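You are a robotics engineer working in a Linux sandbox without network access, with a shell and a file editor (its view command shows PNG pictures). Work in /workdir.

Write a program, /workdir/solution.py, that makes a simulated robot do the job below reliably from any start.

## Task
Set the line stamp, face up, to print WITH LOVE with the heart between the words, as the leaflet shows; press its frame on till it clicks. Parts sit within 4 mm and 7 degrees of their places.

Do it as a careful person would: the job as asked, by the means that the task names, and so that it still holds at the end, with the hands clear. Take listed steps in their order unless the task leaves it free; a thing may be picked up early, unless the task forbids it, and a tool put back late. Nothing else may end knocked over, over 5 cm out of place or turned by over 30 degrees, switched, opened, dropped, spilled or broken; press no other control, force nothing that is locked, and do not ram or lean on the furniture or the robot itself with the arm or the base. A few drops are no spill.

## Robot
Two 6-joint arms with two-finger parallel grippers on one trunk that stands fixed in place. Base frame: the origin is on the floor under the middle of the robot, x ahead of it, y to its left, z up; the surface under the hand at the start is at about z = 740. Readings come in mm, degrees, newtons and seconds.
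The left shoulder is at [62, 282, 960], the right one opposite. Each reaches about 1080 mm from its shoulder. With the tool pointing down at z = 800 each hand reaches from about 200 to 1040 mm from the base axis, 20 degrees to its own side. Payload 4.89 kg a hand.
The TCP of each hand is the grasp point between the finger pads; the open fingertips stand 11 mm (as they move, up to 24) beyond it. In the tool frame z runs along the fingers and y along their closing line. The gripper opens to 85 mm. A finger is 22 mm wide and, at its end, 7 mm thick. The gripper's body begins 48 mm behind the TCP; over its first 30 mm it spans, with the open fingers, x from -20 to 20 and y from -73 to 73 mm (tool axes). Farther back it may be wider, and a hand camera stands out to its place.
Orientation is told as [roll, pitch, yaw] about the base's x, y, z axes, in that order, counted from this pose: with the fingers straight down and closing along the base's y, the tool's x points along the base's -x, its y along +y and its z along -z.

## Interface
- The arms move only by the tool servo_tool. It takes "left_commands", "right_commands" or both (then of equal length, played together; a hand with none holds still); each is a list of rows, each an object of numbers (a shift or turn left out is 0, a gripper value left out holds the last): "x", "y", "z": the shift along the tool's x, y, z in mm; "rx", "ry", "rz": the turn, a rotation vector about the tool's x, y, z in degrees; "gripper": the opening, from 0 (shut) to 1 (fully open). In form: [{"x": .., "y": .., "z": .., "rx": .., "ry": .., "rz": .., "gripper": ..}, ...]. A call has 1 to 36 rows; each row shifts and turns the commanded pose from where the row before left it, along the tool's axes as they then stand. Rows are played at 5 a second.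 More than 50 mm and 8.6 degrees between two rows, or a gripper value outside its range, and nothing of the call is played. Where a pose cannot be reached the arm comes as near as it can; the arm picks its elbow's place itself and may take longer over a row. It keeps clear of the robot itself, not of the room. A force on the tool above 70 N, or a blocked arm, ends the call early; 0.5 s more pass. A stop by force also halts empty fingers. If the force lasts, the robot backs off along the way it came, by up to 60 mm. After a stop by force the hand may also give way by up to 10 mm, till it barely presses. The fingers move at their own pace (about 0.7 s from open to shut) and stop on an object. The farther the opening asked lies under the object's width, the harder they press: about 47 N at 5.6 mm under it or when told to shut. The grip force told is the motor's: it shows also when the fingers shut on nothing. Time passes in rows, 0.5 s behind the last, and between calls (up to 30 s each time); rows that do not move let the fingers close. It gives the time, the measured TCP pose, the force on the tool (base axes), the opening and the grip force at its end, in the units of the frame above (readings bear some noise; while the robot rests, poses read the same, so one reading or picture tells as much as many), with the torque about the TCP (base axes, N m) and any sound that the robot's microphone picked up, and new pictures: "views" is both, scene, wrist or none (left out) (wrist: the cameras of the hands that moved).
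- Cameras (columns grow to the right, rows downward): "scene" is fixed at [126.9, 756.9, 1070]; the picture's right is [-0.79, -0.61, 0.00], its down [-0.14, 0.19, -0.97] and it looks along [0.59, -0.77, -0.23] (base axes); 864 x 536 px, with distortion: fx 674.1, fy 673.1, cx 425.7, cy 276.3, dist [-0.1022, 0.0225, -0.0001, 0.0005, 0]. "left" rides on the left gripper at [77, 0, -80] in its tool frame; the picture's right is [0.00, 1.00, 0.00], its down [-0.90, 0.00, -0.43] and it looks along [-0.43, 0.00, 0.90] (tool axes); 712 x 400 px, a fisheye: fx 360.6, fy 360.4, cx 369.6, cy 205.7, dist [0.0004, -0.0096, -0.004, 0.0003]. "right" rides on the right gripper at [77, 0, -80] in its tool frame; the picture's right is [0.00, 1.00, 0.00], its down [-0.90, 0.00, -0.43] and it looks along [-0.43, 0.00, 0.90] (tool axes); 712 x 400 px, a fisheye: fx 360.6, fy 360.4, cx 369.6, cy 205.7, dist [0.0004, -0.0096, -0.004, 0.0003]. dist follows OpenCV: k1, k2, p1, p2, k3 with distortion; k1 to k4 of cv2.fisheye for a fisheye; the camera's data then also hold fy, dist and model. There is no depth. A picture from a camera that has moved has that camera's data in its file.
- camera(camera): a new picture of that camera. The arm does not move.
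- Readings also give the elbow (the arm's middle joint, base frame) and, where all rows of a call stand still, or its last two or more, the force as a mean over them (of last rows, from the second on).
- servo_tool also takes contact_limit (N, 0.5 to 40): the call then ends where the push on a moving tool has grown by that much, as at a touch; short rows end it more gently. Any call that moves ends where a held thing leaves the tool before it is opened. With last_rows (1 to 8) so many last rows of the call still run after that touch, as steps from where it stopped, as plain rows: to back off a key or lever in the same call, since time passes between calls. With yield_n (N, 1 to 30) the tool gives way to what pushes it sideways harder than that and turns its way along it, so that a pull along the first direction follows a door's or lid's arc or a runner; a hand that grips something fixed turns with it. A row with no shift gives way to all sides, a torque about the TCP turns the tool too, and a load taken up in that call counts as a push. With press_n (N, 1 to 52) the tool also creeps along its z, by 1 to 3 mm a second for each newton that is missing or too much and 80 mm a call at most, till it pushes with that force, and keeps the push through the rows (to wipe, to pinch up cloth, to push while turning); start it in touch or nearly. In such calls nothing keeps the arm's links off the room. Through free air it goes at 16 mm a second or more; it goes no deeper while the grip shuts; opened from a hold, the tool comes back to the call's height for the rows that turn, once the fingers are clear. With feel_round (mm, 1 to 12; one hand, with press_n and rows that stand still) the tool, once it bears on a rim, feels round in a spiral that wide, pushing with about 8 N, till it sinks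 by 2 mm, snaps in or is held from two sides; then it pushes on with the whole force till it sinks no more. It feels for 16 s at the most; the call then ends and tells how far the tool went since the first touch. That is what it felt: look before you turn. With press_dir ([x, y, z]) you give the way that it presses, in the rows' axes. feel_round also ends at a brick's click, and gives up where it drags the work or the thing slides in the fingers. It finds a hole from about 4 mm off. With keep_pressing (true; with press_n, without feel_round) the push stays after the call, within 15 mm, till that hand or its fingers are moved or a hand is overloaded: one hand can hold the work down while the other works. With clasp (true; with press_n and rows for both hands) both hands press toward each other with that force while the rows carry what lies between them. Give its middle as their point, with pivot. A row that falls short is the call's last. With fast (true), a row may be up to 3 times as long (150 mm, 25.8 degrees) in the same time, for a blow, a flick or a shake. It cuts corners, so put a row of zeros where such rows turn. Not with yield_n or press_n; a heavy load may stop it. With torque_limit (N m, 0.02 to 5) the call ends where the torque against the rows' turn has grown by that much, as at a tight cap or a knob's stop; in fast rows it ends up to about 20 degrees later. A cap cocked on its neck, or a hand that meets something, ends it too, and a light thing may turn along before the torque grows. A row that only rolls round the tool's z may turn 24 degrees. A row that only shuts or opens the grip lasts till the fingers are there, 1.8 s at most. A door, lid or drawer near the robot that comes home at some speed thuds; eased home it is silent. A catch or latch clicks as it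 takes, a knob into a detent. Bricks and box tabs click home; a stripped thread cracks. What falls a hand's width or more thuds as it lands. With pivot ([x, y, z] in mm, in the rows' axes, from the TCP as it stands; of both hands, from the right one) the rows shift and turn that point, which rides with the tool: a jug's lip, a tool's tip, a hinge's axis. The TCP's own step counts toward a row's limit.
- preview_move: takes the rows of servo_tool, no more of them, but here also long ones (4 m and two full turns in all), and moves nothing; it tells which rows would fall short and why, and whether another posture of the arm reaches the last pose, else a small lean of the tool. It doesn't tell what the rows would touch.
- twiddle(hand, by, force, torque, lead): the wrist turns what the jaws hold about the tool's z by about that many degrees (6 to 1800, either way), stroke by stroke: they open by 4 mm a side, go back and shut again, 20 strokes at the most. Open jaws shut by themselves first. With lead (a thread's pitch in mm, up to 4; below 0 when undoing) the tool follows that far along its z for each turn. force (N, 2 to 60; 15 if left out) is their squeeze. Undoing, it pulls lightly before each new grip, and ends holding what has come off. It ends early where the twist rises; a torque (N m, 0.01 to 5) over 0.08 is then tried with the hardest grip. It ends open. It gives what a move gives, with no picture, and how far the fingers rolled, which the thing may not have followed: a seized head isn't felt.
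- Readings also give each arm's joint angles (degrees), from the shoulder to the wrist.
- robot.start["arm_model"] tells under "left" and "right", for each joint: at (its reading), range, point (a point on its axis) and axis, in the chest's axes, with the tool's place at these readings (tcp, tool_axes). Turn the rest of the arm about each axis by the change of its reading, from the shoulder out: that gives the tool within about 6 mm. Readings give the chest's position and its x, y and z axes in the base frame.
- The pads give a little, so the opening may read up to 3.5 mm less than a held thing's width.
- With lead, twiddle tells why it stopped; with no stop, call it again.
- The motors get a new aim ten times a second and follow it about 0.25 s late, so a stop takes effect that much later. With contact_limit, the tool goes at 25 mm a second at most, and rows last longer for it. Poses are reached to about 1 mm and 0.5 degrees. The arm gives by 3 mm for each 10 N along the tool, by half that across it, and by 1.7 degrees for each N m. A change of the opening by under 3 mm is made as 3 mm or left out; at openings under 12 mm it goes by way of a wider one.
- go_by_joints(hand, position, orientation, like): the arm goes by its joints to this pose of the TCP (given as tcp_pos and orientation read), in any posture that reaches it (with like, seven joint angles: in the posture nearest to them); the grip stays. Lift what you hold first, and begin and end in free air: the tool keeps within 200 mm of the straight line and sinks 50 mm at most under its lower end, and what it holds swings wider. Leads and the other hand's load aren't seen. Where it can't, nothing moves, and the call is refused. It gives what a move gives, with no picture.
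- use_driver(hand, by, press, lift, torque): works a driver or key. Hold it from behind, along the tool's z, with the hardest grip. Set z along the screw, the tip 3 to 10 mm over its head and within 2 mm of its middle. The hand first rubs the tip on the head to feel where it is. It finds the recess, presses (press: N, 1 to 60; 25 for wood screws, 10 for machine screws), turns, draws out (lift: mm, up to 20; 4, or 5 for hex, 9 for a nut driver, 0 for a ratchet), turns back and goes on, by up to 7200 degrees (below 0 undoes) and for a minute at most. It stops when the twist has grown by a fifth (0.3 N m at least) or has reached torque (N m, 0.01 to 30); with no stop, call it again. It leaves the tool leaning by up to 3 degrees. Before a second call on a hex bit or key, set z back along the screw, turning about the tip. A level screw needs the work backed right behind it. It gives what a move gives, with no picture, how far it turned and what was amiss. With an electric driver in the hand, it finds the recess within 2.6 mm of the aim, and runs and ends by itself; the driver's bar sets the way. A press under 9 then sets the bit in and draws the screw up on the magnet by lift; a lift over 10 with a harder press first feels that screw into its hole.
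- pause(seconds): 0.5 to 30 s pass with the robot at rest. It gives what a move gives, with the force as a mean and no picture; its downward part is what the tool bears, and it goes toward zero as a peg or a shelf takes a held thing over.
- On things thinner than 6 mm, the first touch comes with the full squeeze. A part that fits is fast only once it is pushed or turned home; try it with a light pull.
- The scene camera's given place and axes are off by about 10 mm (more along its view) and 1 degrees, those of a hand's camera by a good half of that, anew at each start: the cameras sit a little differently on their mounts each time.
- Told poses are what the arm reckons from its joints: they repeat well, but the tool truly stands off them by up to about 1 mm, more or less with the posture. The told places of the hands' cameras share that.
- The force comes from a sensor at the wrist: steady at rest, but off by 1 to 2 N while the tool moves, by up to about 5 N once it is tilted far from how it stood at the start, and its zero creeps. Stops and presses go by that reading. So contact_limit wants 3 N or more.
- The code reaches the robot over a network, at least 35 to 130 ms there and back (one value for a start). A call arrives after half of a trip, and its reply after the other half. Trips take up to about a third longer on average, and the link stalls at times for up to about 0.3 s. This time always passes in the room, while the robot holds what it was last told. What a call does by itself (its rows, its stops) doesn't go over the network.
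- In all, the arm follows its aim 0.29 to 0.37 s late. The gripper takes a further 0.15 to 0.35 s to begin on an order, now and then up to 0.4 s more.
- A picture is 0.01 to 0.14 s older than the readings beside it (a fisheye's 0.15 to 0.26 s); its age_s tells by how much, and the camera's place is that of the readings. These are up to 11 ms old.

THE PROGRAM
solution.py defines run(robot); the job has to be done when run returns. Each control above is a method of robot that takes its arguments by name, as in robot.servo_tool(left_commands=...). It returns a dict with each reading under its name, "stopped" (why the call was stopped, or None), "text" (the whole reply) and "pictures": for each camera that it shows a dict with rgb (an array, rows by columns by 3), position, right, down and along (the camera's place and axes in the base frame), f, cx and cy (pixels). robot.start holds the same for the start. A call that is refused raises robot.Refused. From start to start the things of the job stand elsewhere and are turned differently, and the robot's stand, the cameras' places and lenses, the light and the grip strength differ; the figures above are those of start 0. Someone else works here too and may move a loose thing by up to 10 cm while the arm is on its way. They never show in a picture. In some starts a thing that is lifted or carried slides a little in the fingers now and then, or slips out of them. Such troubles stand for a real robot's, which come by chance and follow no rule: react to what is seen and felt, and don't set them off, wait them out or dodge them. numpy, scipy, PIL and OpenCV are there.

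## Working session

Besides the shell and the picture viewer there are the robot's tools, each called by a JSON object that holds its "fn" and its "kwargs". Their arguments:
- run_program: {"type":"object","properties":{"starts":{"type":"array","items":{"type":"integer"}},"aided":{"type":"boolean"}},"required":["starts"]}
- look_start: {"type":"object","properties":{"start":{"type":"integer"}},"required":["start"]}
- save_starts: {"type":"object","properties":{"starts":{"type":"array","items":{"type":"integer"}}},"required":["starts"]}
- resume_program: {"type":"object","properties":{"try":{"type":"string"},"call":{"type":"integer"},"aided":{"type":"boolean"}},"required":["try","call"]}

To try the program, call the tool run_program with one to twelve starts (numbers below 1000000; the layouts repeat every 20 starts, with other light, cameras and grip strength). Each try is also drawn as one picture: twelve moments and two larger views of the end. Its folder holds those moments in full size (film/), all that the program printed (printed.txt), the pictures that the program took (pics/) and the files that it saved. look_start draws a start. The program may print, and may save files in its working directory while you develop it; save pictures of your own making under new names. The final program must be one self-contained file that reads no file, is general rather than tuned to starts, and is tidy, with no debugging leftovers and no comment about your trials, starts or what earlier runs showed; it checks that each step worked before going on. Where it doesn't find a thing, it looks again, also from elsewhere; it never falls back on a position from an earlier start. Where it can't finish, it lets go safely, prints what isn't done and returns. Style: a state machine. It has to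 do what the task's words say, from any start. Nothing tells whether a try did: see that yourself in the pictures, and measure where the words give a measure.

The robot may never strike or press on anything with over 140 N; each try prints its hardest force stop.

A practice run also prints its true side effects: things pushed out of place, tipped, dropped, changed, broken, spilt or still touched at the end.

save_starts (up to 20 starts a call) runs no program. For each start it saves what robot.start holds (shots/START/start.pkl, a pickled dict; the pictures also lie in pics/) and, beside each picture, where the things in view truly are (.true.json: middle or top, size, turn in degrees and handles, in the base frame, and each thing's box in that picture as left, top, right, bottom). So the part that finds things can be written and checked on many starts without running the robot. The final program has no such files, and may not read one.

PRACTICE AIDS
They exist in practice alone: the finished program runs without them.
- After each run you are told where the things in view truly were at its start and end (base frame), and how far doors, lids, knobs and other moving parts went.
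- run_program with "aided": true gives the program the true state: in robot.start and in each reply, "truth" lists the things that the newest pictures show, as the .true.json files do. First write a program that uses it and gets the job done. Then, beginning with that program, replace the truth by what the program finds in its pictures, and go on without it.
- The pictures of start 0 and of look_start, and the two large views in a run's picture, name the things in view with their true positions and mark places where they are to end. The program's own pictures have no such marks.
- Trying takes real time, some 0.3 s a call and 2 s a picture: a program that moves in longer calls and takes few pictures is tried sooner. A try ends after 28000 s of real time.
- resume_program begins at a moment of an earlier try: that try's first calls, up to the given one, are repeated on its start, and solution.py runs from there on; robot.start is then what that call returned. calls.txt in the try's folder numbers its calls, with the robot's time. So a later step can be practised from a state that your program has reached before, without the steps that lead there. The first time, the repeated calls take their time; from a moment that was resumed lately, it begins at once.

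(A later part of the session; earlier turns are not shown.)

```bash
cd /workdir && cat src/c_find.py src/e_plan.py
```

```text
# -------------------------------------------------------------- the bench's map

CELL = 2.5
MAP_X, MAP_Y = np.arange(350, 1150, CELL), np.arange(-680, 680, CELL)


def ground(height):
    return np.dstack(np.meshgrid(MAP_X, MAP_Y, [height]))


def mat_colour(views):
    """The logarithm of the mat's colour, as the camera of these views shows it."""
    x, y = np.meshgrid(np.arange(560, 780, 5), np.arange(-380, 380, 5))
    points = np.c_[x.ravel(), y.ravel(), np.full(x.size, TABLE)]
    colours = np.log(8 + np.vstack([
        view.sample(view.project(points[None]))[0][view.shows(points)] for view in views]))
    greenness = colours @ GREEN
    return np.median(colours[abs(greenness - np.percentile(greenness, 70)) < 0.04], axis=0)


def top_view(views, height, others=()):
    """The views' colours on a level plane, as logarithms over the mat's colour; 0 if unseen."""
    points = ground(height)
    total, weight = np.zeros(points.shape), np.zeros(points.shape[:2])
    coarse = points[::3, ::3]
    for view in views:
        shown = view.shows(coarse.reshape(-1, 3), others).reshape(coarse.shape[:2])
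        shown = cv2.erode(np.float32(shown), np.ones((3, 3)))
        shown = cv2.resize(cv2.blur(shown, (3, 3)) * shown, weight.shape[::-1])
        trust = shown * ((view.eye[2] - height) / norm(points - view.eye)) ** 6
        colours = np.log(view.sample(view.project(points)) + 8) - view.hand.mat_colour
        total += colours * trust[..., None]
        weight += trust
    return total / (weight[..., None] + 1e-4)


def ramp(values, low, high):
    return np.float32(np.clip((values - low) / (high - low), 0, 1))


def covers(pose, size, points):
    """Which points lie over a level rectangle."""
    return (abs(apply(inverse(pose), points)[..., :2]) < np.asarray(size) / 2).all(-1)


def find_rectangle(feature, size, yaws, least, band=12.0, near_half=False):
    """The pose of the rectangle at whose edge the feature falls off most, or None."""
    reach = int((norm(size) / 2 + 2 * band) / CELL)
    ticks = np.arange(-reach, reach + 1) * CELL
    grid = np.dstack(np.meshgrid(ticks, ticks, [0.0]))
    best, pose = least, None
    for yaw in yaws:
        local = apply(turn(z=-yaw), grid)[..., :2]
        outside = (abs(local) - np.asarray(size) / 2).max(-1)
        used = (abs(outside) < band) & (local[..., 0] < (0 if near_half else np.inf))
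        inner, outer = used & (outside < 0), used & (outside >= 0)
        kernel = np.float32(inner / inner.sum() - outer / outer.sum())
        scores = cv2.filter2D(feature, -1, kernel, borderType=cv2.BORDER_CONSTANT)
        _, score, _, (column, row) = cv2.minMaxLoc(scores)
        if score > best:
            best, pose = score, level((MAP_X[column], MAP_Y[row], TABLE), yaw)
    return pose


def find_spots(colours, where):
    """Places of small warm patches, the clearest first."""
    warmth = ramp(colours @ WOOD, -0.2, 0.8)
    fine, wide = (cv2.GaussianBlur(warmth, (0, 0), radius / CELL) for radius in (6, 16))
    standing_out = (fine - wide) * where
    peaks = (standing_out == cv2.dilate(standing_out, np.ones((11, 11)))) & (standing_out > 0.07)
    return ground(TABLE + 15)[peaks][np.argsort(-standing_out[peaks])]


class Bench:
    """The furniture of the job, as poses; what is not found stays None."""

    def __init__(self, views):
        self.leaflet = self.board = self.rest = None
        colours = top_view(views, TABLE)
        green = ramp(colours @ GREEN, -0.13, -0.05) * (colours != 0).any(2)
        self.mat = find_rectangle(green, MAT, range(-6, 7), 0.4, 25, near_half=True)
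        if self.mat is None:
            return
        bare = (1 - green) * covers(self.mat, MAT - 16, ground(TABLE))
        paper = bare * ramp(colours @ BRIGHT, -0.5, -0.2)
        strip = find_rectangle(paper, (80, LEAFLET_WIDTH), range(-20, 21), 0.3, 15, near_half=True)
        if strip is None:
            return
        self.leaflet = strip @ shift(x=-40)
        colours = top_view(views, TABLE + PLATE_HEIGHT, self.screens())
        grey = ramp(colours @ GREEN, -0.05, -0.13) * ramp(colours @ WOOD, 0.35, 0.2) * self.on_mat()
        self.board = find_rectangle(grey, BOARD, range(0, 90, 2), 0.5)
        if self.board is not None:
            grey *= ~covers(self.board, BOARD + 10, ground(TABLE))
            self.rest = find_rectangle(grey, REST, range(0, 180, 2), 0.4)

    def on_mat(self):
        return covers(self.mat, MAT - 16, ground(TABLE))

    def screens(self):
        """The leaflet on its stand and the wall behind the mat, with room to spare."""
        half = LEAFLET_WIDTH / 2 + 8
        sheet = [[-6, -half, -3], [60, half, LEAFLET_LENGTH + 8]]
        stand = [[[0, -half, 0], [200, half, 4]], [[100, -half, 0], [200, half, 190]]]
        wall = [[MAT[0] / 2 - 10, -2000, 0], [2000, 2000, 2000]]
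        return [(self.leaflet @ turn(y=LEAFLET_LEAN), [sheet]), (self.leaflet, stand), (self.mat, [wall])]

    def bodies(self):
        """All that stays in place, and the space kept for the next tables' things."""
        neighbours = [[[-400, low, 0], [400, low + 600, 120]]
                      for low in (MAT[1] / 2 + 100, -MAT[1] / 2 - 700)]
        return self.screens() + [(self.mat, [box(MAT[0], 3000, -50, 0), *neighbours]),
                                 (self.board, [box(*BOARD, 0, PLATE_HEIGHT)]),
                                 (self.rest, [box(*REST, 0, RAIL_HEIGHT - 1)])]

    def height_at(self, point):
        plates = (self.board, BOARD), (self.rest, REST)
        return TABLE + PLATE_HEIGHT * any(covers(pose, size, point) for pose, size in plates)

    def find_long_part(self, views, shape):
        """The rough pose of the mount or the frame, or None."""
        colours = top_view(views, TABLE + 18, self.screens())
        feature = ramp(colours @ shape.tint, 0.15, 0.45) * self.on_mat()
        return find_rectangle(feature, OUTSIDE, range(0, 180, 3), 0.4)

    def find_blocks(self, views, mount):
        """Places that may hold a block."""
        fat_mount = mount, [box(*(OUTSIDE + 12), -10, RIM_HEIGHT + 4)]
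        return find_spots(top_view(views, TABLE + 15, self.screens() + [fat_mount]), self.on_mat())


# ------------------------------------------------------------- reading a block

Guess = namedtuple("Guess", "score name pose")

SKETCH_PIXELS, SKETCH_REACH, SEARCH_REACH = 1.5, 32, 52
UPRIGHT = [np.eye(4)]
LEANING = [turn(18 * np.cos(a), 18 * np.sin(a)) for a in np.radians(range(0, 360, 45))]
ON_SIDE = [turn(y=90), turn(y=-90)]
ON_FRONT = [turn(x=102.5), turn(x=-102.5)]
UPSIDE_DOWN = [turn(x=180)]
ANY_WAY = UPRIGHT + LEANING + ON_SIDE + ON_FRONT + UPSIDE_DOWN


def resting(shape, attitude, place):
    """The pose with this attitude whose middle is over `place` and lowest corner as high."""
    middle = apply(attitude, shape.middle)
    lowest = apply(attitude, shape.hull)[:, 2].min()
    return shift(*(place - np.r_[middle[:2], lowest])) @ attitude


def sketch(shape, pose, eye):
    """Where a block is wood and where it is red, seen from `eye` along the z axis."""
    def pixels(points):
        points = apply(pose, points)
        flat = points[..., :2] * eye / (eye + points[..., 2:])
        return np.int32(16 * (SKETCH_REACH + SKETCH_PIXELS * flat))

    image = np.zeros((2 * SKETCH_REACH + 1,) * 2 + (2,), np.uint8)
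    facing = pose[2, 2] < 0
    for layer in ("wood", "glyph") if facing else ("glyph", "wood"):
        if layer == "wood":
            for points in pixels(shape.corners):
                cv2.fillConvexPoly(image, cv2.convexHull(points), (255, 0), shift=4)
        else:
            for height in (NECK_HEIGHT, BLOCK_HEIGHT):
                loops = [pixels(np.c_[loop, np.full(len(loop), height)]) for loop in shape.loops]
                cv2.fillPoly(image, loops, (255, 255), shift=4)
    return cv2.GaussianBlur(np.float32(image), (0, 0), 1.0)


def guess_blocks(view, bench, spot, names, attitudes):
    """Rough poses of a block near `spot`, by how well their sketches match the view."""
    distance = norm(spot - view.eye)
    sight = (spot - view.eye) / distance
    axis = np.cross([0, 0, 1], sight) + [1e-6, 0, 0]
    screen = shift(*spot) @ turn(*axis / norm(axis) * slope(sight))
    ticks = np.arange(-SEARCH_REACH, SEARCH_REACH + 1) / SKETCH_PIXELS
    points = apply(screen, np.dstack(np.meshgrid(ticks, ticks, [0.0])))
    patch = view.sample(view.project(points))
    colours = np.log(patch + 8) - view.hand.mat_colour
    wood = ramp(colours @ WOOD, 0.1, 0.3) * ramp(colours @ GREEN, 0.0, -0.08)
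    glaring = ramp(patch[..., 0], 230, 245)
    seen = np.dstack([np.maximum(wood, glaring), ramp(colours @ RED, 0.5, 0.8)])
    guesses = []
    for name, attitude, yaw in itertools.product(names, attitudes, range(0, 360, 15)):
        shape, turned = BLOCKS[name], turn(z=yaw) @ attitude
        centred = inverse(screen) @ shift(*spot) @ turned @ shift(*-shape.middle)
        scores = cv2.matchTemplate(seen, sketch(shape, centred, distance), cv2.TM_CCOEFF_NORMED)
        _, score, _, (column, row) = cv2.minMaxLoc(scores)
        guesses.append((score, name, turned, points[row + SKETCH_REACH, column + SKETCH_REACH]))
    for score, name, turned, point in sorted(guesses, key=lambda guess: -guess[0]):
        pose = resting(BLOCKS[name], turned, np.r_[point[:2], bench.height_at(point)])
        middle = apply(pose, BLOCKS[name].middle)
        on_sight = view.on_plane(view.project(point), middle[2])
        yield Guess(score, name, shift(*(on_sight - middle)) @ pose)


GOOD, FAIR = 0.55, 0.4


def best_fit(views, shape, poses, slack, **options):
    """The first good fit from these rough poses, else the best one."""
    best = None
    for pose in poses:
        found = fit(views, shape, pose, slack, **options)
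        best = found if best is None or found.score > best.score else best
        if best.score > GOOD + 0.05:
            break
    return best


def fit_block(views, bench, name, pose, others):
    """A loose block's pose; where it rests flat on a face, exactly so."""
    shape = BLOCKS[name]
    free = fit(views, shape, pose, FREE, others=others)
    middle = apply(free.pose, shape.middle)
    attitude = max(UPRIGHT + ON_SIDE + UPSIDE_DOWN, key=lambda a: a[2, :3] @ free.pose[2, :3])
    yaw = heading((free.pose @ inverse(attitude))[:3, 0])
    heights = {bench.height_at(middle + step) for step in 6 * np.r_[np.eye(3), -np.eye(3)]}
    poses = [resting(shape, turn(z=yaw) @ attitude, np.r_[middle[:2], height]) for height in heights]
    flats = [fit(views, shape, pose, FLAT, others=others) for pose in poses if near(pose, free.pose, 6, 8)]
    flat = max(flats, key=lambda found: found.score, default=free)
    return flat if flat.score > free.score - 0.15 else free


def read_block(views, bench, spot, names, attitudes, others):
    """Names and poses that fit the block near `spot`, the best first."""
    results = []
    for view in views:
        tried = []
        for guess in guess_blocks(view, bench, spot, names, attitudes):
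            if len(tried) == 6 or guess.score < 0.45:
                break
            if not any(guess.name == other.name and near(guess.pose, other.pose, 20, 16) for other in tried):
                tried.append(guess)
                found = fit_block(views, bench, guess.name, guess.pose, others)
                results.append(Guess(found.score, guess.name, found.pose))
    return sorted(results, key=lambda guess: -guess.score)


# ------------------------------------------------------------------- planning

CEILING = TABLE + 44
MARGIN, SPREAD, SQUEEZE, HOVER = 1.5, 10.0, 5.6, 35.0
STEEPEST = 52.0
LEANS = [(0.0, 0.0)] + [(angle * np.cos(a), angle * np.sin(a))
                        for angle in (15, 30) for a in np.radians(range(0, 360, 45))]

# The tool's pose in the part's frame, the width held, and how much wider the fingers open.
Grasp = namedtuple("Grasp", "tool width spread", defaults=[SPREAD])
Plan = namedtuple("Plan", "hand grasp")


class Obstacles:
    """Boxes to keep clear of."""

    def __init__(self, bodies):
        pairs = [(inverse(pose), limits) for pose, boxes in bodies for limits in boxes]
        self.frames, self.boxes = (np.array(part, float) for part in zip(*pairs))

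    def clearance(self, centres, radii=0.0):
        local = centres @ self.frames[:, :3, :3].transpose(0, 2, 1) + self.frames[:, None, :3, 3]
        gaps = np.maximum(self.boxes[:, None, 0] - local, local - self.boxes[:, None, 1])
        return norm(gaps.clip(0)).min(0) - radii

    def allow(self, hand, tools, opening, load=None):
        return (all(map(hand.reaches, tools)) and
                all(self.clearance(*hand.spheres(tool, opening, load)).min() > MARGIN for tool in tools))


def variants(name, pose):
    """The poses in which a part looks just as in this one."""
    return [pose, pose @ turn(z=180)] if name in SAME_WHEN_TURNED else [pose]


def backed_off(tool):
    return tool @ shift(z=-HOVER)


def setting_grasp(name):
    """The grasp that sets a part: above the rim, and clear of the block set before.

    The camera is then over the free end of the channel, or over the frame's nearer end.
    """
    if name == "frame":
        return Grasp(upright((-20, 0, 2 + fingertip(OUTSIDE[1])), 0), OUTSIDE[1])
    along = WIDTHS[name] / 2 - 1.5 - FINGER_WIDTH / 2
    return Grasp(upright((along, 0, 12 + fingertip(NECK_DEPTH)), 0), NECK_DEPTH)


def can_set(name, grasp):
    """Whether a part can be set as it sits in the fingers."""
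    wanted = setting_grasp(name)
    if grasp.width != wanted.width or not near(grasp.tool, wanted.tool, 16, 15):
        return False
    fingers = apply(grasp.tool, corners(finger_boxes(grasp.width, TIP_THICKNESS))).reshape(-1, 3)
    if name == "frame":
        return fingers[:, 2].min() > 0
    beside = fingers[fingers[:, 2] < BLOCK_HEIGHT]
    return (len(beside) > 0 and beside[:, 0].max() < WIDTHS[name] / 2 + 0.3
            and beside[:, 2].min() > RIM_HEIGHT - FLOOR_HEIGHT + 0.8)


@functools.cache
def other_grasps(name, *ups):
    """Grasps that suit the part with each of the directions `ups` on top, the best first."""
    if name == "frame":
        return [Grasp(tool, OUTSIDE[1]) for tool in (setting_grasp(name).tool,
                                                     turn(z=180) @ setting_grasp(name).tool)]
    shape, ups = BLOCKS[name], np.array(ups)
    floors = (shape.hull @ ups.T).min(0)
    ticks = np.arange(-14.5, 15)
    across, along = (a.ravel() for a in np.meshgrid(np.arange(-15, 16, 2.5), np.arange(-10, 15, 2)))
    found = []
    for closing, camera, angle in itertools.product((0, 90), (0, 180), range(0, 360, 15)):
        axes = shift(*shape.middle) @ turn(z=closing) @ turn(y=angle) @ turn(z=camera) @ DOWN
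        tilt = max(between(-axes[:3, 2], up) for up in ups)
        if tilt > STEEPEST:
            continue
        x, z = (a.ravel() for a in np.meshgrid(ticks, ticks))
        cells = apply(axes, np.c_[x, 0 * x, z])
        depths = np.where(cells[:, 2] < FOOT_HEIGHT, FOOT_DEPTH, NECK_DEPTH)
        widths = shape.contains(cells) * (WIDTHS[name] if closing else depths)
        inside = np.minimum(FINGER_WIDTH / 2 - abs(x - across[:, None]), along[:, None] - z)
        width = (widths * (inside > -2.5)).max(1)
        area = ((inside > 0) & (widths == width[:, None]) & (widths > 0)).sum(1)
        tips = np.array([(i * FINGER_WIDTH / 2, j * 24, 0) for i in (-1, 1) for j in (-1, 1)])
        tips = apply(axes, tips + np.c_[across, 0 * along, along][:, None])
        room = (tips @ ups.T - floors).min((1, 2))
        cost = tilt - area.clip(0, 130) / 3 - 2 * room.clip(0, 9)
        for k, spread in itertools.product(np.flatnonzero((area > 45) & (room > 2)), (SPREAD, 7)):
            tool = axes @ shift(x=across[k], z=along[k] - fingertip(width[k]))
            found.append((cost[k] - 8 * spread, Grasp(tool, float(width[k]), spread)))
    return [grasp for _, grasp in sorted(found, key=lambda pair: pair[0])]


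class World:
    """Where things are believed to be, and the moves that this allows."""

    def __init__(self, hands, bench, mount):
        self.hands, self.bench, self.mount = hands, bench, mount
        self.loose = {}
        self.row = {}
        self.failed = []

    def slot(self, name, gap=0.0):
        """A part's place on the mount, a block's `gap` short of the one before it."""
        if name == "frame":
            return self.mount @ shift(z=LEDGE_HEIGHT)
        before = sum(WIDTHS[other] for other in ORDER[:ORDER.index(name)])
        return self.mount @ shift(CHANNEL[0] / 2 - before - WIDTHS[name] / 2 - gap, 0, FLOOR_HEIGHT)

    def parts(self, without=(), stamp=True):
        """The loose parts as bodies, with the mount and what is set in it."""
        poses = dict(self.loose)
        if stamp:
            poses.update({name: self.mount @ pose for name, pose in self.row.items()})
        bodies = [(pose, SHAPES[name].boxes) for name, pose in poses.items() if name not in without]
        if stamp and "mount" not in without:
            bodies.append((self.mount, MOUNT.boxes))
        return bodies

    def obstacles(self, without=(), stamp=True):
        return Obstacles(self.bench.bodies() + self.parts(without, stamp))

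    def airspace(self):
        """What bounds a move across the bench, over all that lies on it."""
        return Obstacles(self.bench.bodies() + [(self.bench.mat, [box(*MAT, 0, CEILING - TABLE)])])

    def has_failed(self, hand, tool):
        return any(hand is other and near(tool, pose, 12, 10) for other, pose in self.failed)

    def route(self, hand, goal, opening, load=None):
        """Poses up, across and down to the goal, as low as is clear; or None."""
        airspace = self.airspace()
        start, ends = hand.pose, []
        for tool in (start, goal):
            centres, radii = hand.spheres(tool, opening, load)
            ends.append(raised(tool, max(0.0, CEILING + 3 - (centres[:, 2] - radii).min())))
        for higher, nearer in itertools.product((0, 20, 60, 150, 250), (0, 100, 200, 300)):
            stops = [raised(end, higher) for end in ends]
            if nearer:
                stops[1:1] = [shift(x=min(0, max(-nearer, 450 - stop[0, 3]))) @ stop for stop in stops]
            legs = [hand.glide(a, b) for a, b in itertools.pairwise([start, *stops, goal])]
            across = [pose for leg in legs[1:-1] for pose in leg]
            if airspace.allow(hand, across, opening, load):
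                return [pose for leg in legs for pose in leg]
        return None

    def viewpoint(self, active, target, opening, toward=UP, unlike=None, distance=160.0, yaws=range(0, 360, 30)):
        """A hand, and a pose in which its camera sees the target; or None.

        It looks from about the direction `toward`, and well aside from the point `unlike`.
        """
        options = []
        for hand, yaw, lean, sight in itertools.product(self.hands, yaws, LEANS, (8, 22)):
            tool = upright((0, 0, 0), yaw, lean)
            line = (tool @ turn(y=-sight))[:3, 2]
            tool[:3, 3] = target - distance * line - tool[:3, :3] @ hand.camera[:3, 3]
            cost = between(-line, toward) + 0.5 * norm(lean) + 0.06 * abs(wrap(yaw)) + 25 * (hand is not active)
            if unlike is None or between(-line, unlike - target) > 25:
                options.append((cost, hand, tool, line))
        airspace, screens = self.airspace(), self.bench.screens()
        for _, hand, tool, line in sorted(options, key=lambda option: option[0]):
            if (not self.has_failed(hand, tool) and airspace.allow(hand, [tool], opening)
                    and cast(target - distance * line, line[None], screens)[0] > distance - 15):
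                return hand, tool
        return None

    def can_grasp(self, hand, grasp, pose, obstacles):
        """Whether a hand can take a part at this pose, or leave it there."""
        tool = pose @ grasp.tool
        return (not self.has_failed(hand, tool) and hand.reaches(raised(tool, 55))
                and obstacles.allow(hand, [tool, backed_off(tool)], grasp.width + grasp.spread))

    def setting_place(self, hand, name, grasp):
        """The pose on the mount to which a hand can bring a part in this grasp, or None."""
        obstacles = self.obstacles([name], stamp=False)
        places = variants(name, self.slot(name)) if name == "frame" else [self.slot(name)]
        places.sort(key=lambda place: abs(hand.posture(place @ grasp.tool)[1]))
        return next((place for place in places if self.can_grasp(hand, grasp, place, obstacles)), None)

    def direct_plan(self, name, pose, hands, obstacles):
        """A plan that takes a part from this pose straight to the mount, or None."""
        grasp = setting_grasp(name)
        for hand in hands:
            for variant in sorted(variants(name, pose), key=lambda v: abs(hand.posture(v @ grasp.tool)[1])):
                if (self.can_grasp(hand, grasp, variant, obstacles)
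                        and self.setting_place(hand, name, grasp) is not None):
                    return Plan(hand, Grasp(inverse(pose) @ variant @ grasp.tool, grasp.width))
        return None

    def free_spots(self, name, count=8):
        """Flat places with room all round, near the mount and far from the last failures."""
        bench, radius = self.bench, norm(SHAPES[name].hull[:, :2]).max()
        x, y = np.meshgrid(*(np.arange(radius + 35 - side / 2, side / 2 - radius - 35, 15) for side in MAT))
        spots = apply(bench.mat, np.c_[x.ravel(), y.ravel(), np.zeros(x.size)])
        on_board = covers(bench.board, BOARD - 2 * radius - 40, spots)
        spots[on_board, 2] += PLATE_HEIGHT
        spots = spots[on_board | ~covers(bench.board, BOARD + 2 * radius + 40, spots)]
        bodies = bench.screens() + self.parts([name]) + [(bench.rest, [box(*REST, 0, RAIL_HEIGHT)])]
        room = Obstacles(bodies).clearance(spots + 5 * UP) - radius
        merit = room.clip(0, 70) - 0.1 * norm(spots[:, :2] - (600, self.mount[1, 3]))
        chosen = []
        for spot in spots[room > 15][np.argsort(-merit[room > 15])]:
            if len(chosen) < count and all(norm(spot - other) > 50 for other in chosen):
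                chosen.append(spot)
        return chosen

    def staging_places(self, name, attitudes):
        """Poses on free spots from which the part can go on: to the mount, or onto its foot."""
        obstacles, places = self.obstacles([name]), []
        for spot, attitude, yaw in itertools.product(
                self.free_spots(name), attitudes, sorted(range(-180, 180, 30), key=abs)):
            pose = resting(SHAPES[name], turn(z=yaw) @ attitude, spot)
            if slope(attitude[:3, 2]) < 1:
                useful = self.direct_plan(name, pose, self.hands, obstacles)
            else:
                useful = any(self.can_grasp(hand, grasp, pose, obstacles) for hand in self.hands
                             for grasp in other_grasps(name, tuple(attitude[2, :3]), tuple(UP))[:8])
            if useful:
                places.append(pose)
        return places

    def stages(self, name, pose):
        """The attitudes in which a part may be put down on its way, the better ones first."""
        if name == "frame":
            return UPRIGHT
        lying = [a for a in ON_FRONT if a[2, :3] @ pose[2, :3] > 0.9]
        return UPRIGHT + ON_SIDE + lying

    def plan(self, name, active):
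        """The hand and grasp with which a loose part comes nearest to being set, or None."""
        pose, obstacles = self.loose[name], self.obstacles([name])
        hands = sorted(self.hands, key=lambda hand: hand is not active)
        plan = self.direct_plan(name, pose, hands, obstacles)
        for attitude in self.stages(name, pose) if plan is None else []:
            grasps = other_grasps(name, tuple(pose[2, :3]), tuple(attitude[2, :3]))
            plans = (Plan(hand, grasp) for grasp in grasps for hand in hands)
            plans = list(itertools.islice((p for p in plans if self.can_grasp(*p, pose, obstacles)), 40))
            places = self.staging_places(name, [attitude]) if plans else []
            for plan, place in itertools.product(plans, places):
                if self.can_grasp(*plan, place, obstacles):
                    return plan
            plan = None
        return plan

    def staging_place(self, hand, name, grasp, origin):
        """Where a hand can put down the part that it took from `origin`, or None."""
        obstacles = self.obstacles([name])
        for attitude in self.stages(name, origin):
            if slope(-(attitude @ grasp.tool)[:3, 2]) < STEEPEST + 8:
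                for place in self.staging_places(name, [attitude]):
                    if self.can_grasp(hand, grasp, place, obstacles):
                        return place
        return None
```

```bash
cd /workdir && cat w/dev.py w/devlog.py w/build.sh; ls runs/011_start0 | head -80
```

```text
import pickle,glob,sys,time,json
import numpy as np, cv2
np.set_printoptions(precision=2,suppress=True,linewidth=200)
_src=''.join(open(f).read() for f in sorted(glob.glob('/workdir/src/[a-y]_*.py')))
exec(compile(_src,'sol','exec'),globals())
DOWN0=np.diag([-1.,1,-1,1])
def tp(pos,ori):
    T=np.eye(4); T[:3,:3]=Rotation.from_euler('xyz',ori,degrees=True).as_matrix(); T[:3,3]=pos; return T@DOWN0
CAM0=np.eye(4); CAM0[:3,3]=[76.9,0,-80]; _a=np.radians(25.5); CAM0[:3,:3]=np.array([[0,1,0],[-np.cos(_a),0,-np.sin(_a)],[-np.sin(_a),0,np.cos(_a)]]).T
class FH:
    def __init__(s): s.camera=CAM0.copy(); s.opening=85.
def camT(p):
    T=np.eye(4); R=np.array([p['right'],p['down'],p['along']],float).T; u,_,vt=np.linalg.svd(R); T[:3,:3]=u@vt; T[:3,3]=p['position']; return T
def oldview(f,hand,h='left',src='tcp'):
    p,tr,rd=pickle.load(open(f,'rb'))
    hand.pose=tp(rd[h+'_tcp_pos'],rd[h+'_orientation']) if src=='tcp' else camT(p)@inverse(CAM0)
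    if src=='mix': hand.pose[:3,3]=rd[h+'_tcp_pos']
    hand.opening=rd[h+'_opening']
    v=View(p,hand); v.rgb=p['rgb']; return v,tr
def tpose(t):
    return level([t['centre'][0],t['centre'][1],t['foot_top_z'][0]],t['yaw'])
def overlay(v,items,sc=3,crop=None,others=(),gamma=.7):
    im=cv2.resize((255*(v.image/255.)**gamma).astype(np.uint8),None,fx=sc,fy=sc,interpolation=cv2.INTER_CUBIC)
    for shape,pose in items:
        hid=[] if shape is OPEN_FINGERS else [v.own_hand()]+[(p,s.boxes) for s,p in items if s is not shape and s is not OPEN_FINGERS]
        pts,px,n,br,ti,_,w=expected_edges(v,shape,pose,hid)
        for p,b,t in zip(px,br,ti):
            cv2.circle(im,tuple(np.int32(((p+.5)*sc-.5)*8)),8,(0,0,255) if t!=0 else (0,255,0) if b!=0 else (255,0,255),-1,cv2.LINE_AA,3)
    if crop is not None:
        c=np.int32(crop[0]*sc); r=int(crop[1]*sc); im=cv2.copyMakeBorder(im,2000,2000,2000,2000,0)[c[1]-r+2000:c[1]+r+2000,c[0]-r+2000:c[0]+r+2000]
    return np.ascontiguousarray(im)
def tile(ims,cols,f='/workdir/w/a.png'):
    H=max(i.shape[0] for i in ims);W=max(i.shape[1] for i in ims)
    ims=[cv2.copyMakeBorder(i,0,H-i.shape[0],0,W-i.shape[1],0) for i in ims]
    while len(ims)%cols: ims.append(np.zeros_like(ims[0]))
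    cv2.imwrite(f,np.vstack([np.hstack(ims[i:i+cols]) for i in range(0,len(ims),cols)])[:,:,::-1])
def joint(hand,groups,reaches,fingers=(),slack=(10,10,10,1,1,1)):
    """groups: list of [shape,pose,views,slack]"""
    n=6+6*len(groups); drift=np.zeros(n)
    for reach in reaches:
        R=[];M=[];W=[]
        for gi,g in list(enumerate(groups))+[(-1,[OPEN_FINGERS,None,fingers])]:
            for v in g[2]:
                pose=v.tool if gi<0 else g[1]
                m=match_edges(v,g[0],pose,reach)
                rows=np.zeros((len(m.rows),n))
                if gi>=0: rows[:,6+6*gi:12+6*gi]=m.rows
                arm=apply(pose,g[0].middle)-v.eye; C=v.camera[:3,:3]
                rows[:,:3]=-m.rows[:,:3]@C; rows[:,3:6]=-(m.rows[:,3:]+np.radians(np.cross(arm,m.rows[:,:3])))@C
                R.append(rows);M.append(m.misses);W.append(m.weights)
        R,M,W=map(np.concatenate,(R,M,W))
        st=robust_solve(R,M,W,reach/3,np.r_[slack,np.concatenate([g[3] for g in groups]) if groups else []],drift); drift+=st
        hand.camera=hand.camera@shift(*st[:3])@turn(*st[3:6])
        for gi,g in enumerate(groups): g[1]=nudged(g[0],g[1],st[6+6*gi:12+6*gi])
    d=inverse(CAM0)@hand.camera
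    r=M-R@st
    print('cam',d[:3,3],rotation_vector(d),'rms',np.sqrt((W*np.minimum(r*r,1)).sum()/W.sum()).round(4))
def edge_report(items,sym=(1,1,0)):
    """items: (shape,pose,view,key fn); solves the offset of each edge class"""
    acc={}
    for shape,pose,v,keyf in items:
        hid=[] if shape is OPEN_FINGERS else [v.own_hand()]
        pts=expected_edges(v,shape,pose,hid)[0]; m=match_edges(v,shape,pose,2)
        if not len(pts): continue
        L=apply(inverse(pose),pts); S=m.rows[:,:3]@pose[:3,:3]
        for l,s,mi,w in zip(L,S,m.misses,m.weights):
            d=norm(shape.points-l); k=d.argmin()
            if d[k]>.01: continue
            ax=int(shape.tangents[k].argmax()); sg=np.where(np.array(sym)>0,np.sign(l),1)
            key=keyf(ax,(l*sg).round(1)); 
            acc.setdefault(key,[]).append((np.delete(s*sg,ax),mi,w))
    for k in sorted(acc):
        A=np.array([a[0] for a in acc[k]]);b=np.array([a[1] for a in acc[k]]);w=np.array([a[2] for a in acc[k]])
        if w.sum()<8: continue
        x=robust_solve(A,b,w,.7,[1,1],np.zeros(2)); C=np.linalg.inv((A.T*w)@A+np.eye(2))
        print(k,'n',len(b),'w %.2f'%w.mean(),'off',x,'sd',np.sqrt(np.diag(C))*.5)
kf=lambda ax,l:('xyz'[ax],)+tuple(float(q) for q in np.delete(l,ax))
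def logview(f,hands):
    d=pickle.load(open(f,'rb')); p=dict(d['picture']); p['rgb']=cv2.imdecode(p['rgb'],1)
    if d['name'] not in hands:
        h=hands[d['name']]=FH(); h.name=d['name']; h.camera=d['camera'].copy(); h.mat_colour=d['mat']
    h=hands[d['name']]; h.pose=d['pose']; h.opening=d['opening']
    v=View(p,h); v.rgb=p['rgb']; return v
def survey(s):
    d=f'/workdir/runs/{"007" if s<10 else "008"}_start{s}'; H={}
    vs=[logview(f,H) for f in sorted(glob.glob(d+'/v*.pkl'))]
    for h in H.values(): h.mat_colour=mat_colour([v for v in vs if v.hand is h])
    T=pickle.load(open(d+'/truth.pkl','rb'))
    return vs,T,H

def survey2(s):
    import os
    vs,T,H=survey(s); f=f'/workdir/w/cam{s}.pkl'
    if not os.path.exists(f):
        for h in H.values():
            own=[v for v in vs if v.hand is h]; centre_camera(own); fit_camera(own,[],(4,3,2,2))
        pickle.dump({k:h.camera for k,h in H.items()},open(f,'wb'))
    for k,c in pickle.load(open(f,'rb')).items(): H[k].camera=c
    return vs,T,H
NAMES={'stamp frame':'frame','heart type block':'heart',**{f'letter {n.lower()} type block':n for n in 'WITHLOVE'}}
class FakeRobot:
    def __init__(s,n): s.start=pickle.load(open(f'/workdir/shots/{n}/start.pkl','rb'))
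def fake_world(s):
    import os
    vs,T,H=survey2(s); f=f'/workdir/w/bench{s}.pkl'
    if not os.path.exists(f): pickle.dump(Bench(vs).__dict__,open(f,'wb'))
    b=Bench.__new__(Bench); b.__dict__=pickle.load(open(f,'rb'))
    r=FakeRobot(s); hands=[Hand(r,'left'),Hand(r,'right')]
    m=tpose(T['stamp mount']); m=m if m[0,0]>0 else m@turn(z=180)
    w=World(hands,b,m); w.loose={NAMES[k]:tpose(t) for k,t in T.items() if k in NAMES}
    return w,T
def runview(run,n):
    f=glob.glob(f'/workdir/runs/{run:03d}_*/v{n:03d}.pkl')[0] if isinstance(run,int) else f'/workdir/runs/{run}/v{n:03d}.pkl'
    v=logview(f,{}); v.d=pickle.load(open(f,'rb')); w=v.d['world']
    if w:
        b=Bench.__new__(Bench); b.__dict__=w['bench']; v.world=World([],b,w['mount']); v.world.loose=w['loose']; v.world.row=w['row']
    return v
def crop(v,point,items=(),r=60,sc=4,gamma=.7):
    return overlay(v,list(items),sc,(v.project(np.asarray(point,float)),r),gamma=gamma)


# ---- dev only: keeps every view, logs states, fits and moves
import pickle as _pickle, time as _time
np.set_printoptions(precision=2, suppress=True, linewidth=200)
_LOG = {"n": 0, "f": open("log.txt", "w"), "truth": {}, "t": 0}
def _log(*a): print(*a, file=_LOG["f"], flush=True)
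def _p(P): return np.r_[P[:3, 3], heading(P[:3, 0]), slope(P[:3, 2])].round(1)
_view_init = View.__init__
def _logged_view(self, picture, hand):
    _view_init(self, picture, hand)
    self.number = _LOG["n"] = _LOG["n"] + 1
    job = _LOG["job"]; w = job.world
    _pickle.dump(dict(picture={k: (cv2.imencode('.png', v)[1] if k == 'rgb' else v) for k, v in picture.items()}, name=hand.name, pose=hand.pose, opening=hand.opening,
                      camera=hand.camera, mat=hand.mat_colour, part=job.name, grasp=job.grasp and tuple(job.grasp), truth=dict(_LOG["truth"]), state=_LOG.get("state"),
                      world=w and dict(mount=w.mount, loose=dict(w.loose), row=dict(w.row), bench=w.bench.__dict__)), open(f"v{self.number:03d}.pkl", "wb"))
    _log("   view", self.number, hand.name)
View.__init__ = _logged_view
_follow = Hand.follow
def _logged_follow(self, poses, opening=None, still=0, **limits):
    r = _follow(self, poses, opening, still, **limits)
    _LOG["t"] = r["t"]
    for t in r.get("truth") or []: _LOG["truth"][t["name"]] = t
    snd = r.get("sound") or r.get("sounds")
    if poses or opening is not None or snd:
        err = (lambda e: np.r_[e[:3, 3], rotation_vector(e)].round(2))(inverse(poses[-1]) @ self.pose) if poses else ""
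        _log("   mv", self.name[0], len(poses), self.pose[:3, 3].round(1), "err", err, "op %.1f sq %.0f" % (self.opening, self.squeeze), "F", self.force.round(1), limits.get("contact_limit", ""), r["stopped"] or "", snd or "")
    return r
Hand.follow = _logged_follow
def _wrap_fit(name):
    inner = globals()[name]
    def wrapped(*a, **k):
        _LOG["depth"] = _LOG.get("depth", 0) + 1
        r = inner(*a, **k); _LOG["depth"] -= 1
        if _LOG["depth"] == 0:
            if name == "read_block": _log("   read", [(g.name, round(float(g.score), 2), round(float(slope(g.pose[:3, 2])))) for g in r[:5]], _p(r[0].pose) if r else "")
            else:
                shape = a[2] if name == "fit_block" else next((k for k, v in {**SHAPES, "mount": MOUNT}.items() if v is a[1]), "?")
                start = a[3] if name == "fit_block" else a[2][0] if name == "best_fit" else a[2]
                e = inverse(start) @ r.pose
                _log("   fit", shape, "%.2f/%d" % (r.score, r.seen), _p(r.pose), "moved", np.r_[e[:3, 3], rotation_vector(e)].round(2))
        return r
    globals()[name] = wrapped
for _n in ("fit", "best_fit", "fit_block", "read_block"): _wrap_fit(_n)
def _wrap_state(name):
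    inner = getattr(Job, name)
    def wrapped(self):
        _LOG["job"] = self; _LOG["state"] = name
        _log(name.upper(), self.name, "t=%.0f cpu=%.0f" % (_LOG["t"], _time.process_time()))
        return inner(self)
    setattr(Job, name, wrapped)
for _n, _f in list(vars(Job).items()):
    if callable(_f) and _f.__code__.co_argcount == 1 and _n not in ("run", "load", "held_pose", "holds", "park", "let_go", "missing"): _wrap_state(_n)
cd /workdir; cat src/[a-y]_*.py w/devlog.py "$@" > solution.py; python -c "import ast;ast.parse(open('/workdir/solution.py').read())"
calls.txt
film
film.png
log.txt
pics
printed.txt
solution.py
v001.pkl
v002.pkl
v003.pkl
v004.pkl
v005.pkl
v006.pkl
v007.pkl
v008.pkl
v009.pkl
v010.pkl
v011.pkl
v012.pkl
v013.pkl
v014.pkl
v015.pkl
v016.pkl
v017.pkl
v018.pkl
v019.pkl
v020.pkl
v021.pkl
v022.pkl
v023.pkl
v024.pkl
v025.pkl
v026.pkl
v027.pkl
v028.pkl
v029.pkl
v030.pkl
v031.pkl
v032.pkl
v033.pkl
v034.pkl
v035.pkl
v036.pkl
v037.pkl
v038.pkl
v039.pkl
v040.pkl
v041.pkl
v042.pkl
v043.pkl
v044.pkl
v045.pkl
v046.pkl
```

```bash
cd /workdir && sed -n '/^CHOOSE None/,$p' runs/011_start0/log.txt | cut -c1-170 | head -150
```

```text
CHOOSE None t=92 cpu=21
APPROACH W t=92 cpu=21
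   mv l 6 [745.7 284.2 816.7] err [-0.   -0.19 -0.09  0.   -0.2   0.07] op 28.8 sq 0 F [-0.2 -0.1  0.1]   
   view 19 left
   fit W 0.80/196 [747.3 285.5 745.7  79.4   0. ] moved [ 0.05 -1.57  0.    0.    0.   -0.32]
PICK W t=96 cpu=22
   mv l 1 [747.5 284.1 809.2] err [-0.18 -0.42 -0.59 -0.3   0.1   0.15] op 28.8 sq 0 F [-1.  -0.4  0.6]   
   mv l 7 [746.8 283.6 781.4] err [0.44 0.17 0.21 0.4  0.1  0.15] op 28.8 sq 0 F [-0.6 -0.4  0.2] 7.0  
   mv l 0 [746.9 283.6 781.4] err  op 18.8 sq 35 F [-0.2 -0.3  0.7]   
   mv l 4 [747.2 283.4 823.8] err [ 0.14 -0.33 -0.4   0.    0.   -0.  ] op 18.8 sq 35 F [-0.3 -0.9 -0.1]   
INSPECT W t=103 cpu=22
   view 20 left
   fit W 0.59/88 [747.6 284.7 788.6  79.4   0.2] moved [-0.6  -0.05  0.71  0.13  0.13  0.  ]
CARRY W t=104 cpu=22
   mv l 9 [777.7 127.2 822.1] err [ -0.7  175.52  -1.7   -0.42  -0.18 -36.  ] op 13.2 sq 0 F [-0.3  0.3  0.2]  stopped in row 5 (left hand): the held thing left the tool;
RECOVER W t=106 cpu=22
   mv l 0 [777.7 126.7 822.2] err  op 29.2 sq 0 F [ 0.   0.2 -0.2]   
   mv l 3 [777.3 126.9 857.6] err [ 0.13  0.24 -0.4  -0.1   0.    0.  ] op 29.2 sq 0 F [-0.8 -0.1 -0.3]   
IDENTIFY W t=109 cpu=22
   mv l 6 [833.7 128.1 829.2] err [-0.9   0.02  0.49 -0.1   0.1   0.2 ] op 29.2 sq 0 F [-0.7  0.2 -0.2]   
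   view 21 left
   read [('H', 0.77, 0), ('H', 0.76, 0), ('V', 0.46, 0), ('heart', 0.45, 0), ('O', 0.45, 0)] [ 772.9  137.5  745.7 -115.4    0. ]
IDENTIFY W t=112 cpu=23
PUZZLE W t=112 cpu=23
CHOOSE W t=112 cpu=23
SURVEY W t=112 cpu=23
   mv l 13 [ 493.4  399.  1059.6] err [ 1.53 -1.    0.62  0.21 -0.2  -0.1 ] op 85.2 sq 0 F [ 0.1 -0.5 -0.8]   
   view 22 left
   mv l 6 [ 715.7  400.3 1059.8] err [-0.72  0.3   0.1  -0.09  0.   -0.1 ] op 85.2 sq 0 F [-0.4  0.  -0.2]   
   view 23 left
   mv l 6 [ 714.3  179.7 1060.3] err [ 0.73 -0.3  -0.2   0.01  0.3  -0.1 ] op 85.2 sq 0 F [ 0.3  0.7 -0.6]   
   view 24 left
   mv l 6 [ 494.7  141.3 1060.2] err [ 0.32  1.3  -0.16  0.06  0.    0.3 ] op 85.2 sq 0 F [ 0.5  0.6 -0.4]   
   view 25 left
   mv l 12 [ 429.4  600.3 1020. ] err [ 0.6  0.3 -0.   0.  -0.3  0.2] op 85.2 sq 0 F [-0.5 -0.2  0.1]   
   mv r 6 [ 494.7 -399.3 1059. ] err [ 0.16  0.7   1.03  0.13 -0.   -0.2 ] op 85.2 sq 0 F [ 0.  -0.5 -0.3]   
   view 26 right
   mv r 6 [ 714.9 -400.8 1060.6] err [ 0.18 -0.8  -0.58 -0.03  0.1   0.2 ] op 85.2 sq 0 F [-0.5 -0.4  0.2]   
   view 27 right
   mv r 6 [ 714.8 -180.4 1059.2] err [ 0.09 -0.4   0.82  0.33  0.1  -0.2 ] op 85.2 sq 0 F [ 0.  -0.9  0.1]   
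   view 28 right
   mv r 6 [ 495.  -139.9 1059.1] err [-0.13  0.1   0.89 -0.23 -0.2   0.2 ] op 85.2 sq 0 F [-0.5 -0.7 -0.4]   
   view 29 right
   fit mount 0.59/3924 [748.6 -57.2 740.   10.8   0. ] moved [ 1.17  0.04  0.02  0.    0.   -1.17]
   fit frame 0.74/2469 [ 712.7 -288.1  753.    86.7    0. ] moved [-0.56 -0.25  0.   -0.   -0.   -0.25]
   fit mount 0.60/3924 [748.6 -57.2 740.   10.8   0. ] moved [-0.02  0.    0.02  0.    0.    0.  ]
   fit frame 0.74/2469 [ 712.7 -288.1  753.    86.7    0. ] moved [ 0.  0.  0. -0. -0. -0.]
IDENTIFY W t=142 cpu=28
   mv r 13 [759.7 154.  822.7] err [ 0.27 -0.07 -0.23 -0.2  -0.3  -0.1 ] op 28.8 sq 0 F [ 0.1 -0.5 -0.4]   
   view 30 right
   read [('W', 0.78, 0), ('heart', 0.48, 0), ('W', 0.45, 0), ('heart', 0.4, 2), ('W', 0.29, 0)] [761.2 212.1 745.7  62.3   0. ]
IDENTIFY W t=152 cpu=29
PUZZLE W t=152 cpu=29
CHOOSE W t=152 cpu=29
APPROACH W t=152 cpu=29
   mv r 22 [ 429.7 -600.5 1018.6] err [ 0.3 -0.5  1.4 -0.1  0.2  0.2] op 28.8 sq 0 F [ 0.3 -0.2 -0.5]   
   mv l 14 [761.4 210.5 815.6] err [-0.19 -0.86  1.01 -0.4   0.   -0.09] op 29.6 sq 0 F [-0.7  0.8 -0.1]   
   view 31 left
   fit W 0.82/196 [762.7 211.7 745.7  62.2   0. ] moved [ 0.35 -1.49  0.   -0.   -0.   -0.14]
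PICK W t=163 cpu=29
   mv l 1 [762.9 210.7 808.8] err [-0.72 -0.62 -0.19  0.2   0.2  -0.23] op 29.6 sq 0 F [-0.1  0.   0.4]   
   mv l 7 [761.3 210.6 780.4] err [ 0.12  0.75  1.21 -0.2  -0.3   0.17] op 29.6 sq 0 F [-1.1 -0.4  1. ] 7.0  
   mv l 0 [761.3 210.4 780.4] err  op 18.8 sq 35 F [-0.6 -0.3  0.9]   
   mv l 4 [761.5 210.6 822.6] err [-0.27 -0.08 -0.2  -0.   -0.    0.  ] op 18.8 sq 35 F [ 0.2 -0.5 -0.4]   
INSPECT W t=169 cpu=29
   view 32 left
   fit W 0.54/83 [762.3 211.9 789.1  62.    0.2] moved [-0.22  0.63  0.73  0.04  0.18 -0.15]
CARRY W t=170 cpu=30
   mv l 7 [809.5 -45.6 821.4] err [-0.06 -0.08 -0.4   0.26 -0.13 -0.08] op 18.8 sq 35 F [-0.7  0.   0.6]   
   view 33 left
   fit W 0.43/103 [807.9 -46.5 789.8  11.2   3.7] moved [-3.41 -0.62  2.31 -0.14  3.79  0.2 ]
   fit mount 0.65/309 [748.5 -56.8 740.   10.9   0. ] moved [ 0.01  0.4  -0.   -0.    0.    0.04]
INSPECT W t=174 cpu=30
   view 34 left
   fit W 0.41/105 [807.7 -46.6 790.2  11.3   3.6] moved [-0.22 -0.08  0.35 -0.06 -0.04  0.06]
PUT_DOWN W t=175 cpu=31
   mv l 8 [546.3  13.4 807.3] err [ 0.21  1.11 -0.25 -0.12  0.23  0.31] op 18.8 sq 35 F [-1.1  0.2  0.3]   
   mv l 8 [546.6  11.8 775.7] err [-0.06 -0.5   0.36  0.24 -0.07 -0.29] op 18.8 sq 35 F [-0.2 -0.1  0.1] 5.0  
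   mv l 9 [546.8  12.  774.9] err [-0.86 -0.25 -7.8   0.24 -0.07 -0.29] op 18.8 sq 35 F [ 0.1 -0.3  1. ] 4 stopped in row 5 (left hand): the force on the tool changed by 
   mv l 0 [546.8  12.  774.9] err  op 28.8 sq 0 F [-0.1 -0.3  0.8]   
   mv l 3 [543.8  12.1 810.4] err [ 0.33  0.16 -0.62  0.1  -0.1  -0.  ] op 28.8 sq 0 F [-1.  -0.3  0. ]   
IDENTIFY W t=185 cpu=31
   mv l 3 [601.3  10.  828.5] err [-0.14 -1.04  1.19 -0.5  -0.1   0.1 ] op 28.8 sq 0 F [-1.2  0.7  0.2]   
   view 35 left
   read [('W', 0.71, 0), ('heart', 0.46, 5), ('heart', 0.41, 0), ('H', 0.33, 10), ('H', 0.32, 10)] [550.2  11.7 739.7  -0.2   0. ]
IDENTIFY W t=188 cpu=31
PUZZLE W t=188 cpu=31
CHOOSE W t=188 cpu=31
APPROACH W t=188 cpu=31
   mv l 2 [548.6  11.8 810.9] err [ 0.09  0.07 -0.29 -0.2   0.2  -0.08] op 28.8 sq 0 F [ 0.2 -0.5 -0.2]   
   view 36 left
   fit W 0.72/196 [550.4  11.7 739.7  -0.1   0. ] moved [ 0.19 -0.04  0.    0.   -0.    0.09]
PICK W t=190 cpu=31
   mv l 1 [549.3  11.6 802.5] err [-0.41 -0.09  0.11  0.2   0.    0.01] op 28.8 sq 0 F [-0.8 -0.7  0.6]   
   mv l 7 [548.3  11.7 776. ] err [ 0.59  0.01 -0.39  0.2   0.    0.01] op 28.8 sq 0 F [-0.1  0.1 -0.4] 7.0  
   mv l 0 [548.1  11.7 776.2] err  op 18.8 sq 34 F [-0.5 -0.1  0. ]   
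   mv l 5 [548.3  12.  824.1] err [-0.2  0.3  0.1  0.   0.   0. ] op 18.8 sq 35 F [-0.7  0.4 -0.2]   
INSPECT W t=197 cpu=31
   view 37 left
   fit W 0.43/87 [551.8  11.7 786.4  -0.1   0.8] moved [ 1.06 -0.21 -1.12 -0.05  0.75 -0.03]
CARRY W t=198 cpu=32
   mv l 8 [806.3 -46.  825.5] err [ 1.   -0.45 -0.91  0.06 -0.05  0.3 ] op 18.8 sq 35 F [-0.5 -0.7 -0.2]   
   view 38 left
   fit W 0.45/96 [809.5 -45.7 788.6  10.6   0.2] moved [-0.64 -0.18  1.16 -0.03 -0.19  0.05]
   fit mount 0.66/325 [748.5 -56.8 740.   10.8   0. ] moved [ 0.    0.02 -0.    0.    0.   -0.04]
INSERT W t=202 cpu=32
   mv l 2 [808.5 -45.4 819.9] err [-0.5  -0.42 -0.44  0.08 -0.14 -0.29] op 18.8 sq 34 F [-1.7 -0.3  0.5] 5.0  
   mv l 6 [808.4 -45.3 803.8] err [-0.42 -0.3  -0.34  0.09 -0.14  0.21] op 18.8 sq 35 F [-0.2  0.2  0.5] 5.0  
   view 39 left
   fit W 0.43/96 [808.4 -45.9 769.7  10.7   3. ] moved [-3.25 -0.19  2.36  0.09  3.11  0.04]
   fit mount 0.67/277 [748.6 -56.9 740.   10.9   0. ] moved [ 0.01 -0.15 -0.   -0.    0.    0.04]
   mv l 2 [808.4 -44.9 799.7] err [ 0.9  -0.05 -0.21 -0.19  0.27  0.22] op 18.8 sq 34 F [-1.2  0.1 -0.1] 5.0  
   mv l 9 [809.1 -44.  791.4] err [ 0.03  0.7  -0.36 -0.02 -0.43 -0.28] op 18.8 sq 35 F [-1.4  0.2  4. ] 5.0  
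   mv l 5 [811.9 -43.7 791.6] err [ 1.21 -0.25 -0.63  0.11  0.17  0.22] op 18.8 sq 34 F [-0.1  0.5  1.4] 5.0 stopped in row 5 (left hand): the force on the tool changed b
   mv l 5 [811.7 -43.7 791.6] err [-0.11  0.01 -5.    0.   -0.    0.  ] op 18.8 sq 35 F [-0.4 -0.2  0.9] 4 stopped in row 3 (left hand): the force on the tool changed by 
   mv l 0 [811.7 -43.7 791.6] err  op 28.8 sq 0 F [-0.4  0.1  0.3]   
   mv l 3 [809.6 -44.2 826.4] err [ 0.03 -0.29  0.13  0.   -0.    0.  ] op 28.8 sq 0 F [-0.5 -0.1  0.2]   
CHECK_BLOCK W t=217 cpu=33
   mv l 1 [789.7 -47.3 824.9] err [ 0.18  0.61  0.27  0.   -0.1   0.  ] op 28.8 sq 0 F [-0.4 -0.8  0.4]   
   view 40 left
   fit mount 0.64/375 [751.3 -55.8 740.   10.9   0. ] moved [ 2.86  0.58 -0.    0.   -0.    0.03]
   fit W 0.46/194 [814.2 -44.5 756.8   9.7   2.2] moved [-2.7  -0.74  1.77 -2.04  0.78 -1.18]
CHOOSE W t=219 cpu=33
APPROACH I t=219 cpu=33
   mv l 10 [549.9 237.9 811.8] err [ 1.52 -0.96 -1.19 -0.2   0.   -0.4 ] op 28.8 sq 0 F [-0.6 -0.7 -0.1]   
   view 41 left
   fit I 0.62/146 [558.3 239.5 739.7   7.3   0. ] moved [ 0.5  -0.31  0.   -0.   -0.    0.75]
PICK I t=223 cpu=34
   mv l 1 [551.9 239.  802.6] err [-0.1   0.3   0.01  0.2  -0.2   0.35] op 28.8 sq 0 F [-0.6 -0.3  0.4]   
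   mv l 7 [552.2 239.1 775.6] err [-0.41  0.36  0.01 -0.3   0.1  -0.15] op 28.8 sq 0 F [-0.7  0.1  0.7] 7.0  
   mv l 0 [552.2 239.2 775.6] err  op 19.2 sq 35 F [-0.7  0.   0.6]   
   mv l 5 [551.9 239.2 823.7] err [ 0.3   0.04 -0.1   0.3   0.3   0.  ] op 19.2 sq 35 F [-1.   0.  -0.9]   
INSPECT I t=230 cpu=34
   view 42 left
   fit I 0.55/34 [557.9 239.7 786.8   7.3  10.5] moved [-0.1   0.26 -0.8  -0.02 10.24  0.03]
PUT_DOWN I t=231 cpu=34
   mv l 8 [531.2   8.9 810.4] err [ 0.32 -0.17  0.3  -0.07 -0.36  0.22] op 19.2 sq 35 F [-0.5 -0.4  1.3]   
   mv l 8 [531.8   9.2 779.5] err [-0.29  0.13  0.31  0.13  0.14 -0.37] op 19.2 sq 35 F [-1.8 -0.5  2. ] 5.0  
   mv l 9 [531.5   9.2 775.1] err [-0.81  0.15 -4.27  0.11  0.14  0.12] op 19.2 sq 35 F [-0.4 -0.6  1.3] 4 stopped in row 9 (left hand): the force on the tool changed by 
   mv l 0 [531.5   9.2 775.1] err  op 28.8 sq 0 F [-1.3 -0.5  1.3]   
   mv l 3 [525.4   9.  809. ] err [ 0.12 -0.08  0.56  0.1  -0.    0.  ] op 28.8 sq 0 F [-1.   0.3  0.1]   
IDENTIFY I t=242 cpu=34
   mv l 3 [597.5   8.7 830.6] err [ 0.51 -0.04 -0.91 -0.3   0.2   0.1 ] op 28.8 sq 0 F [-0.8 -0.3  0.3]   
   view 43 left
   read [('I', 0.79, 0), ('I', 0.78, 0), ('L', 0.53, 0), ('L', 0.5, 16), ('T', 0.49, 0)] [543.2   8.9 739.7  -0.8   0. ]
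IDENTIFY I t=244 cpu=35
PUZZLE I t=244 cpu=35
CHOOSE I t=244 cpu=35
APPROACH I t=244 cpu=35
   mv l 2 [537.    9.  809.5] err [-0.28 -0.01  1.11  0.1  -0.3  -0.2 ] op 28.8 sq 0 F [0.9 0.7 0.3]   
```

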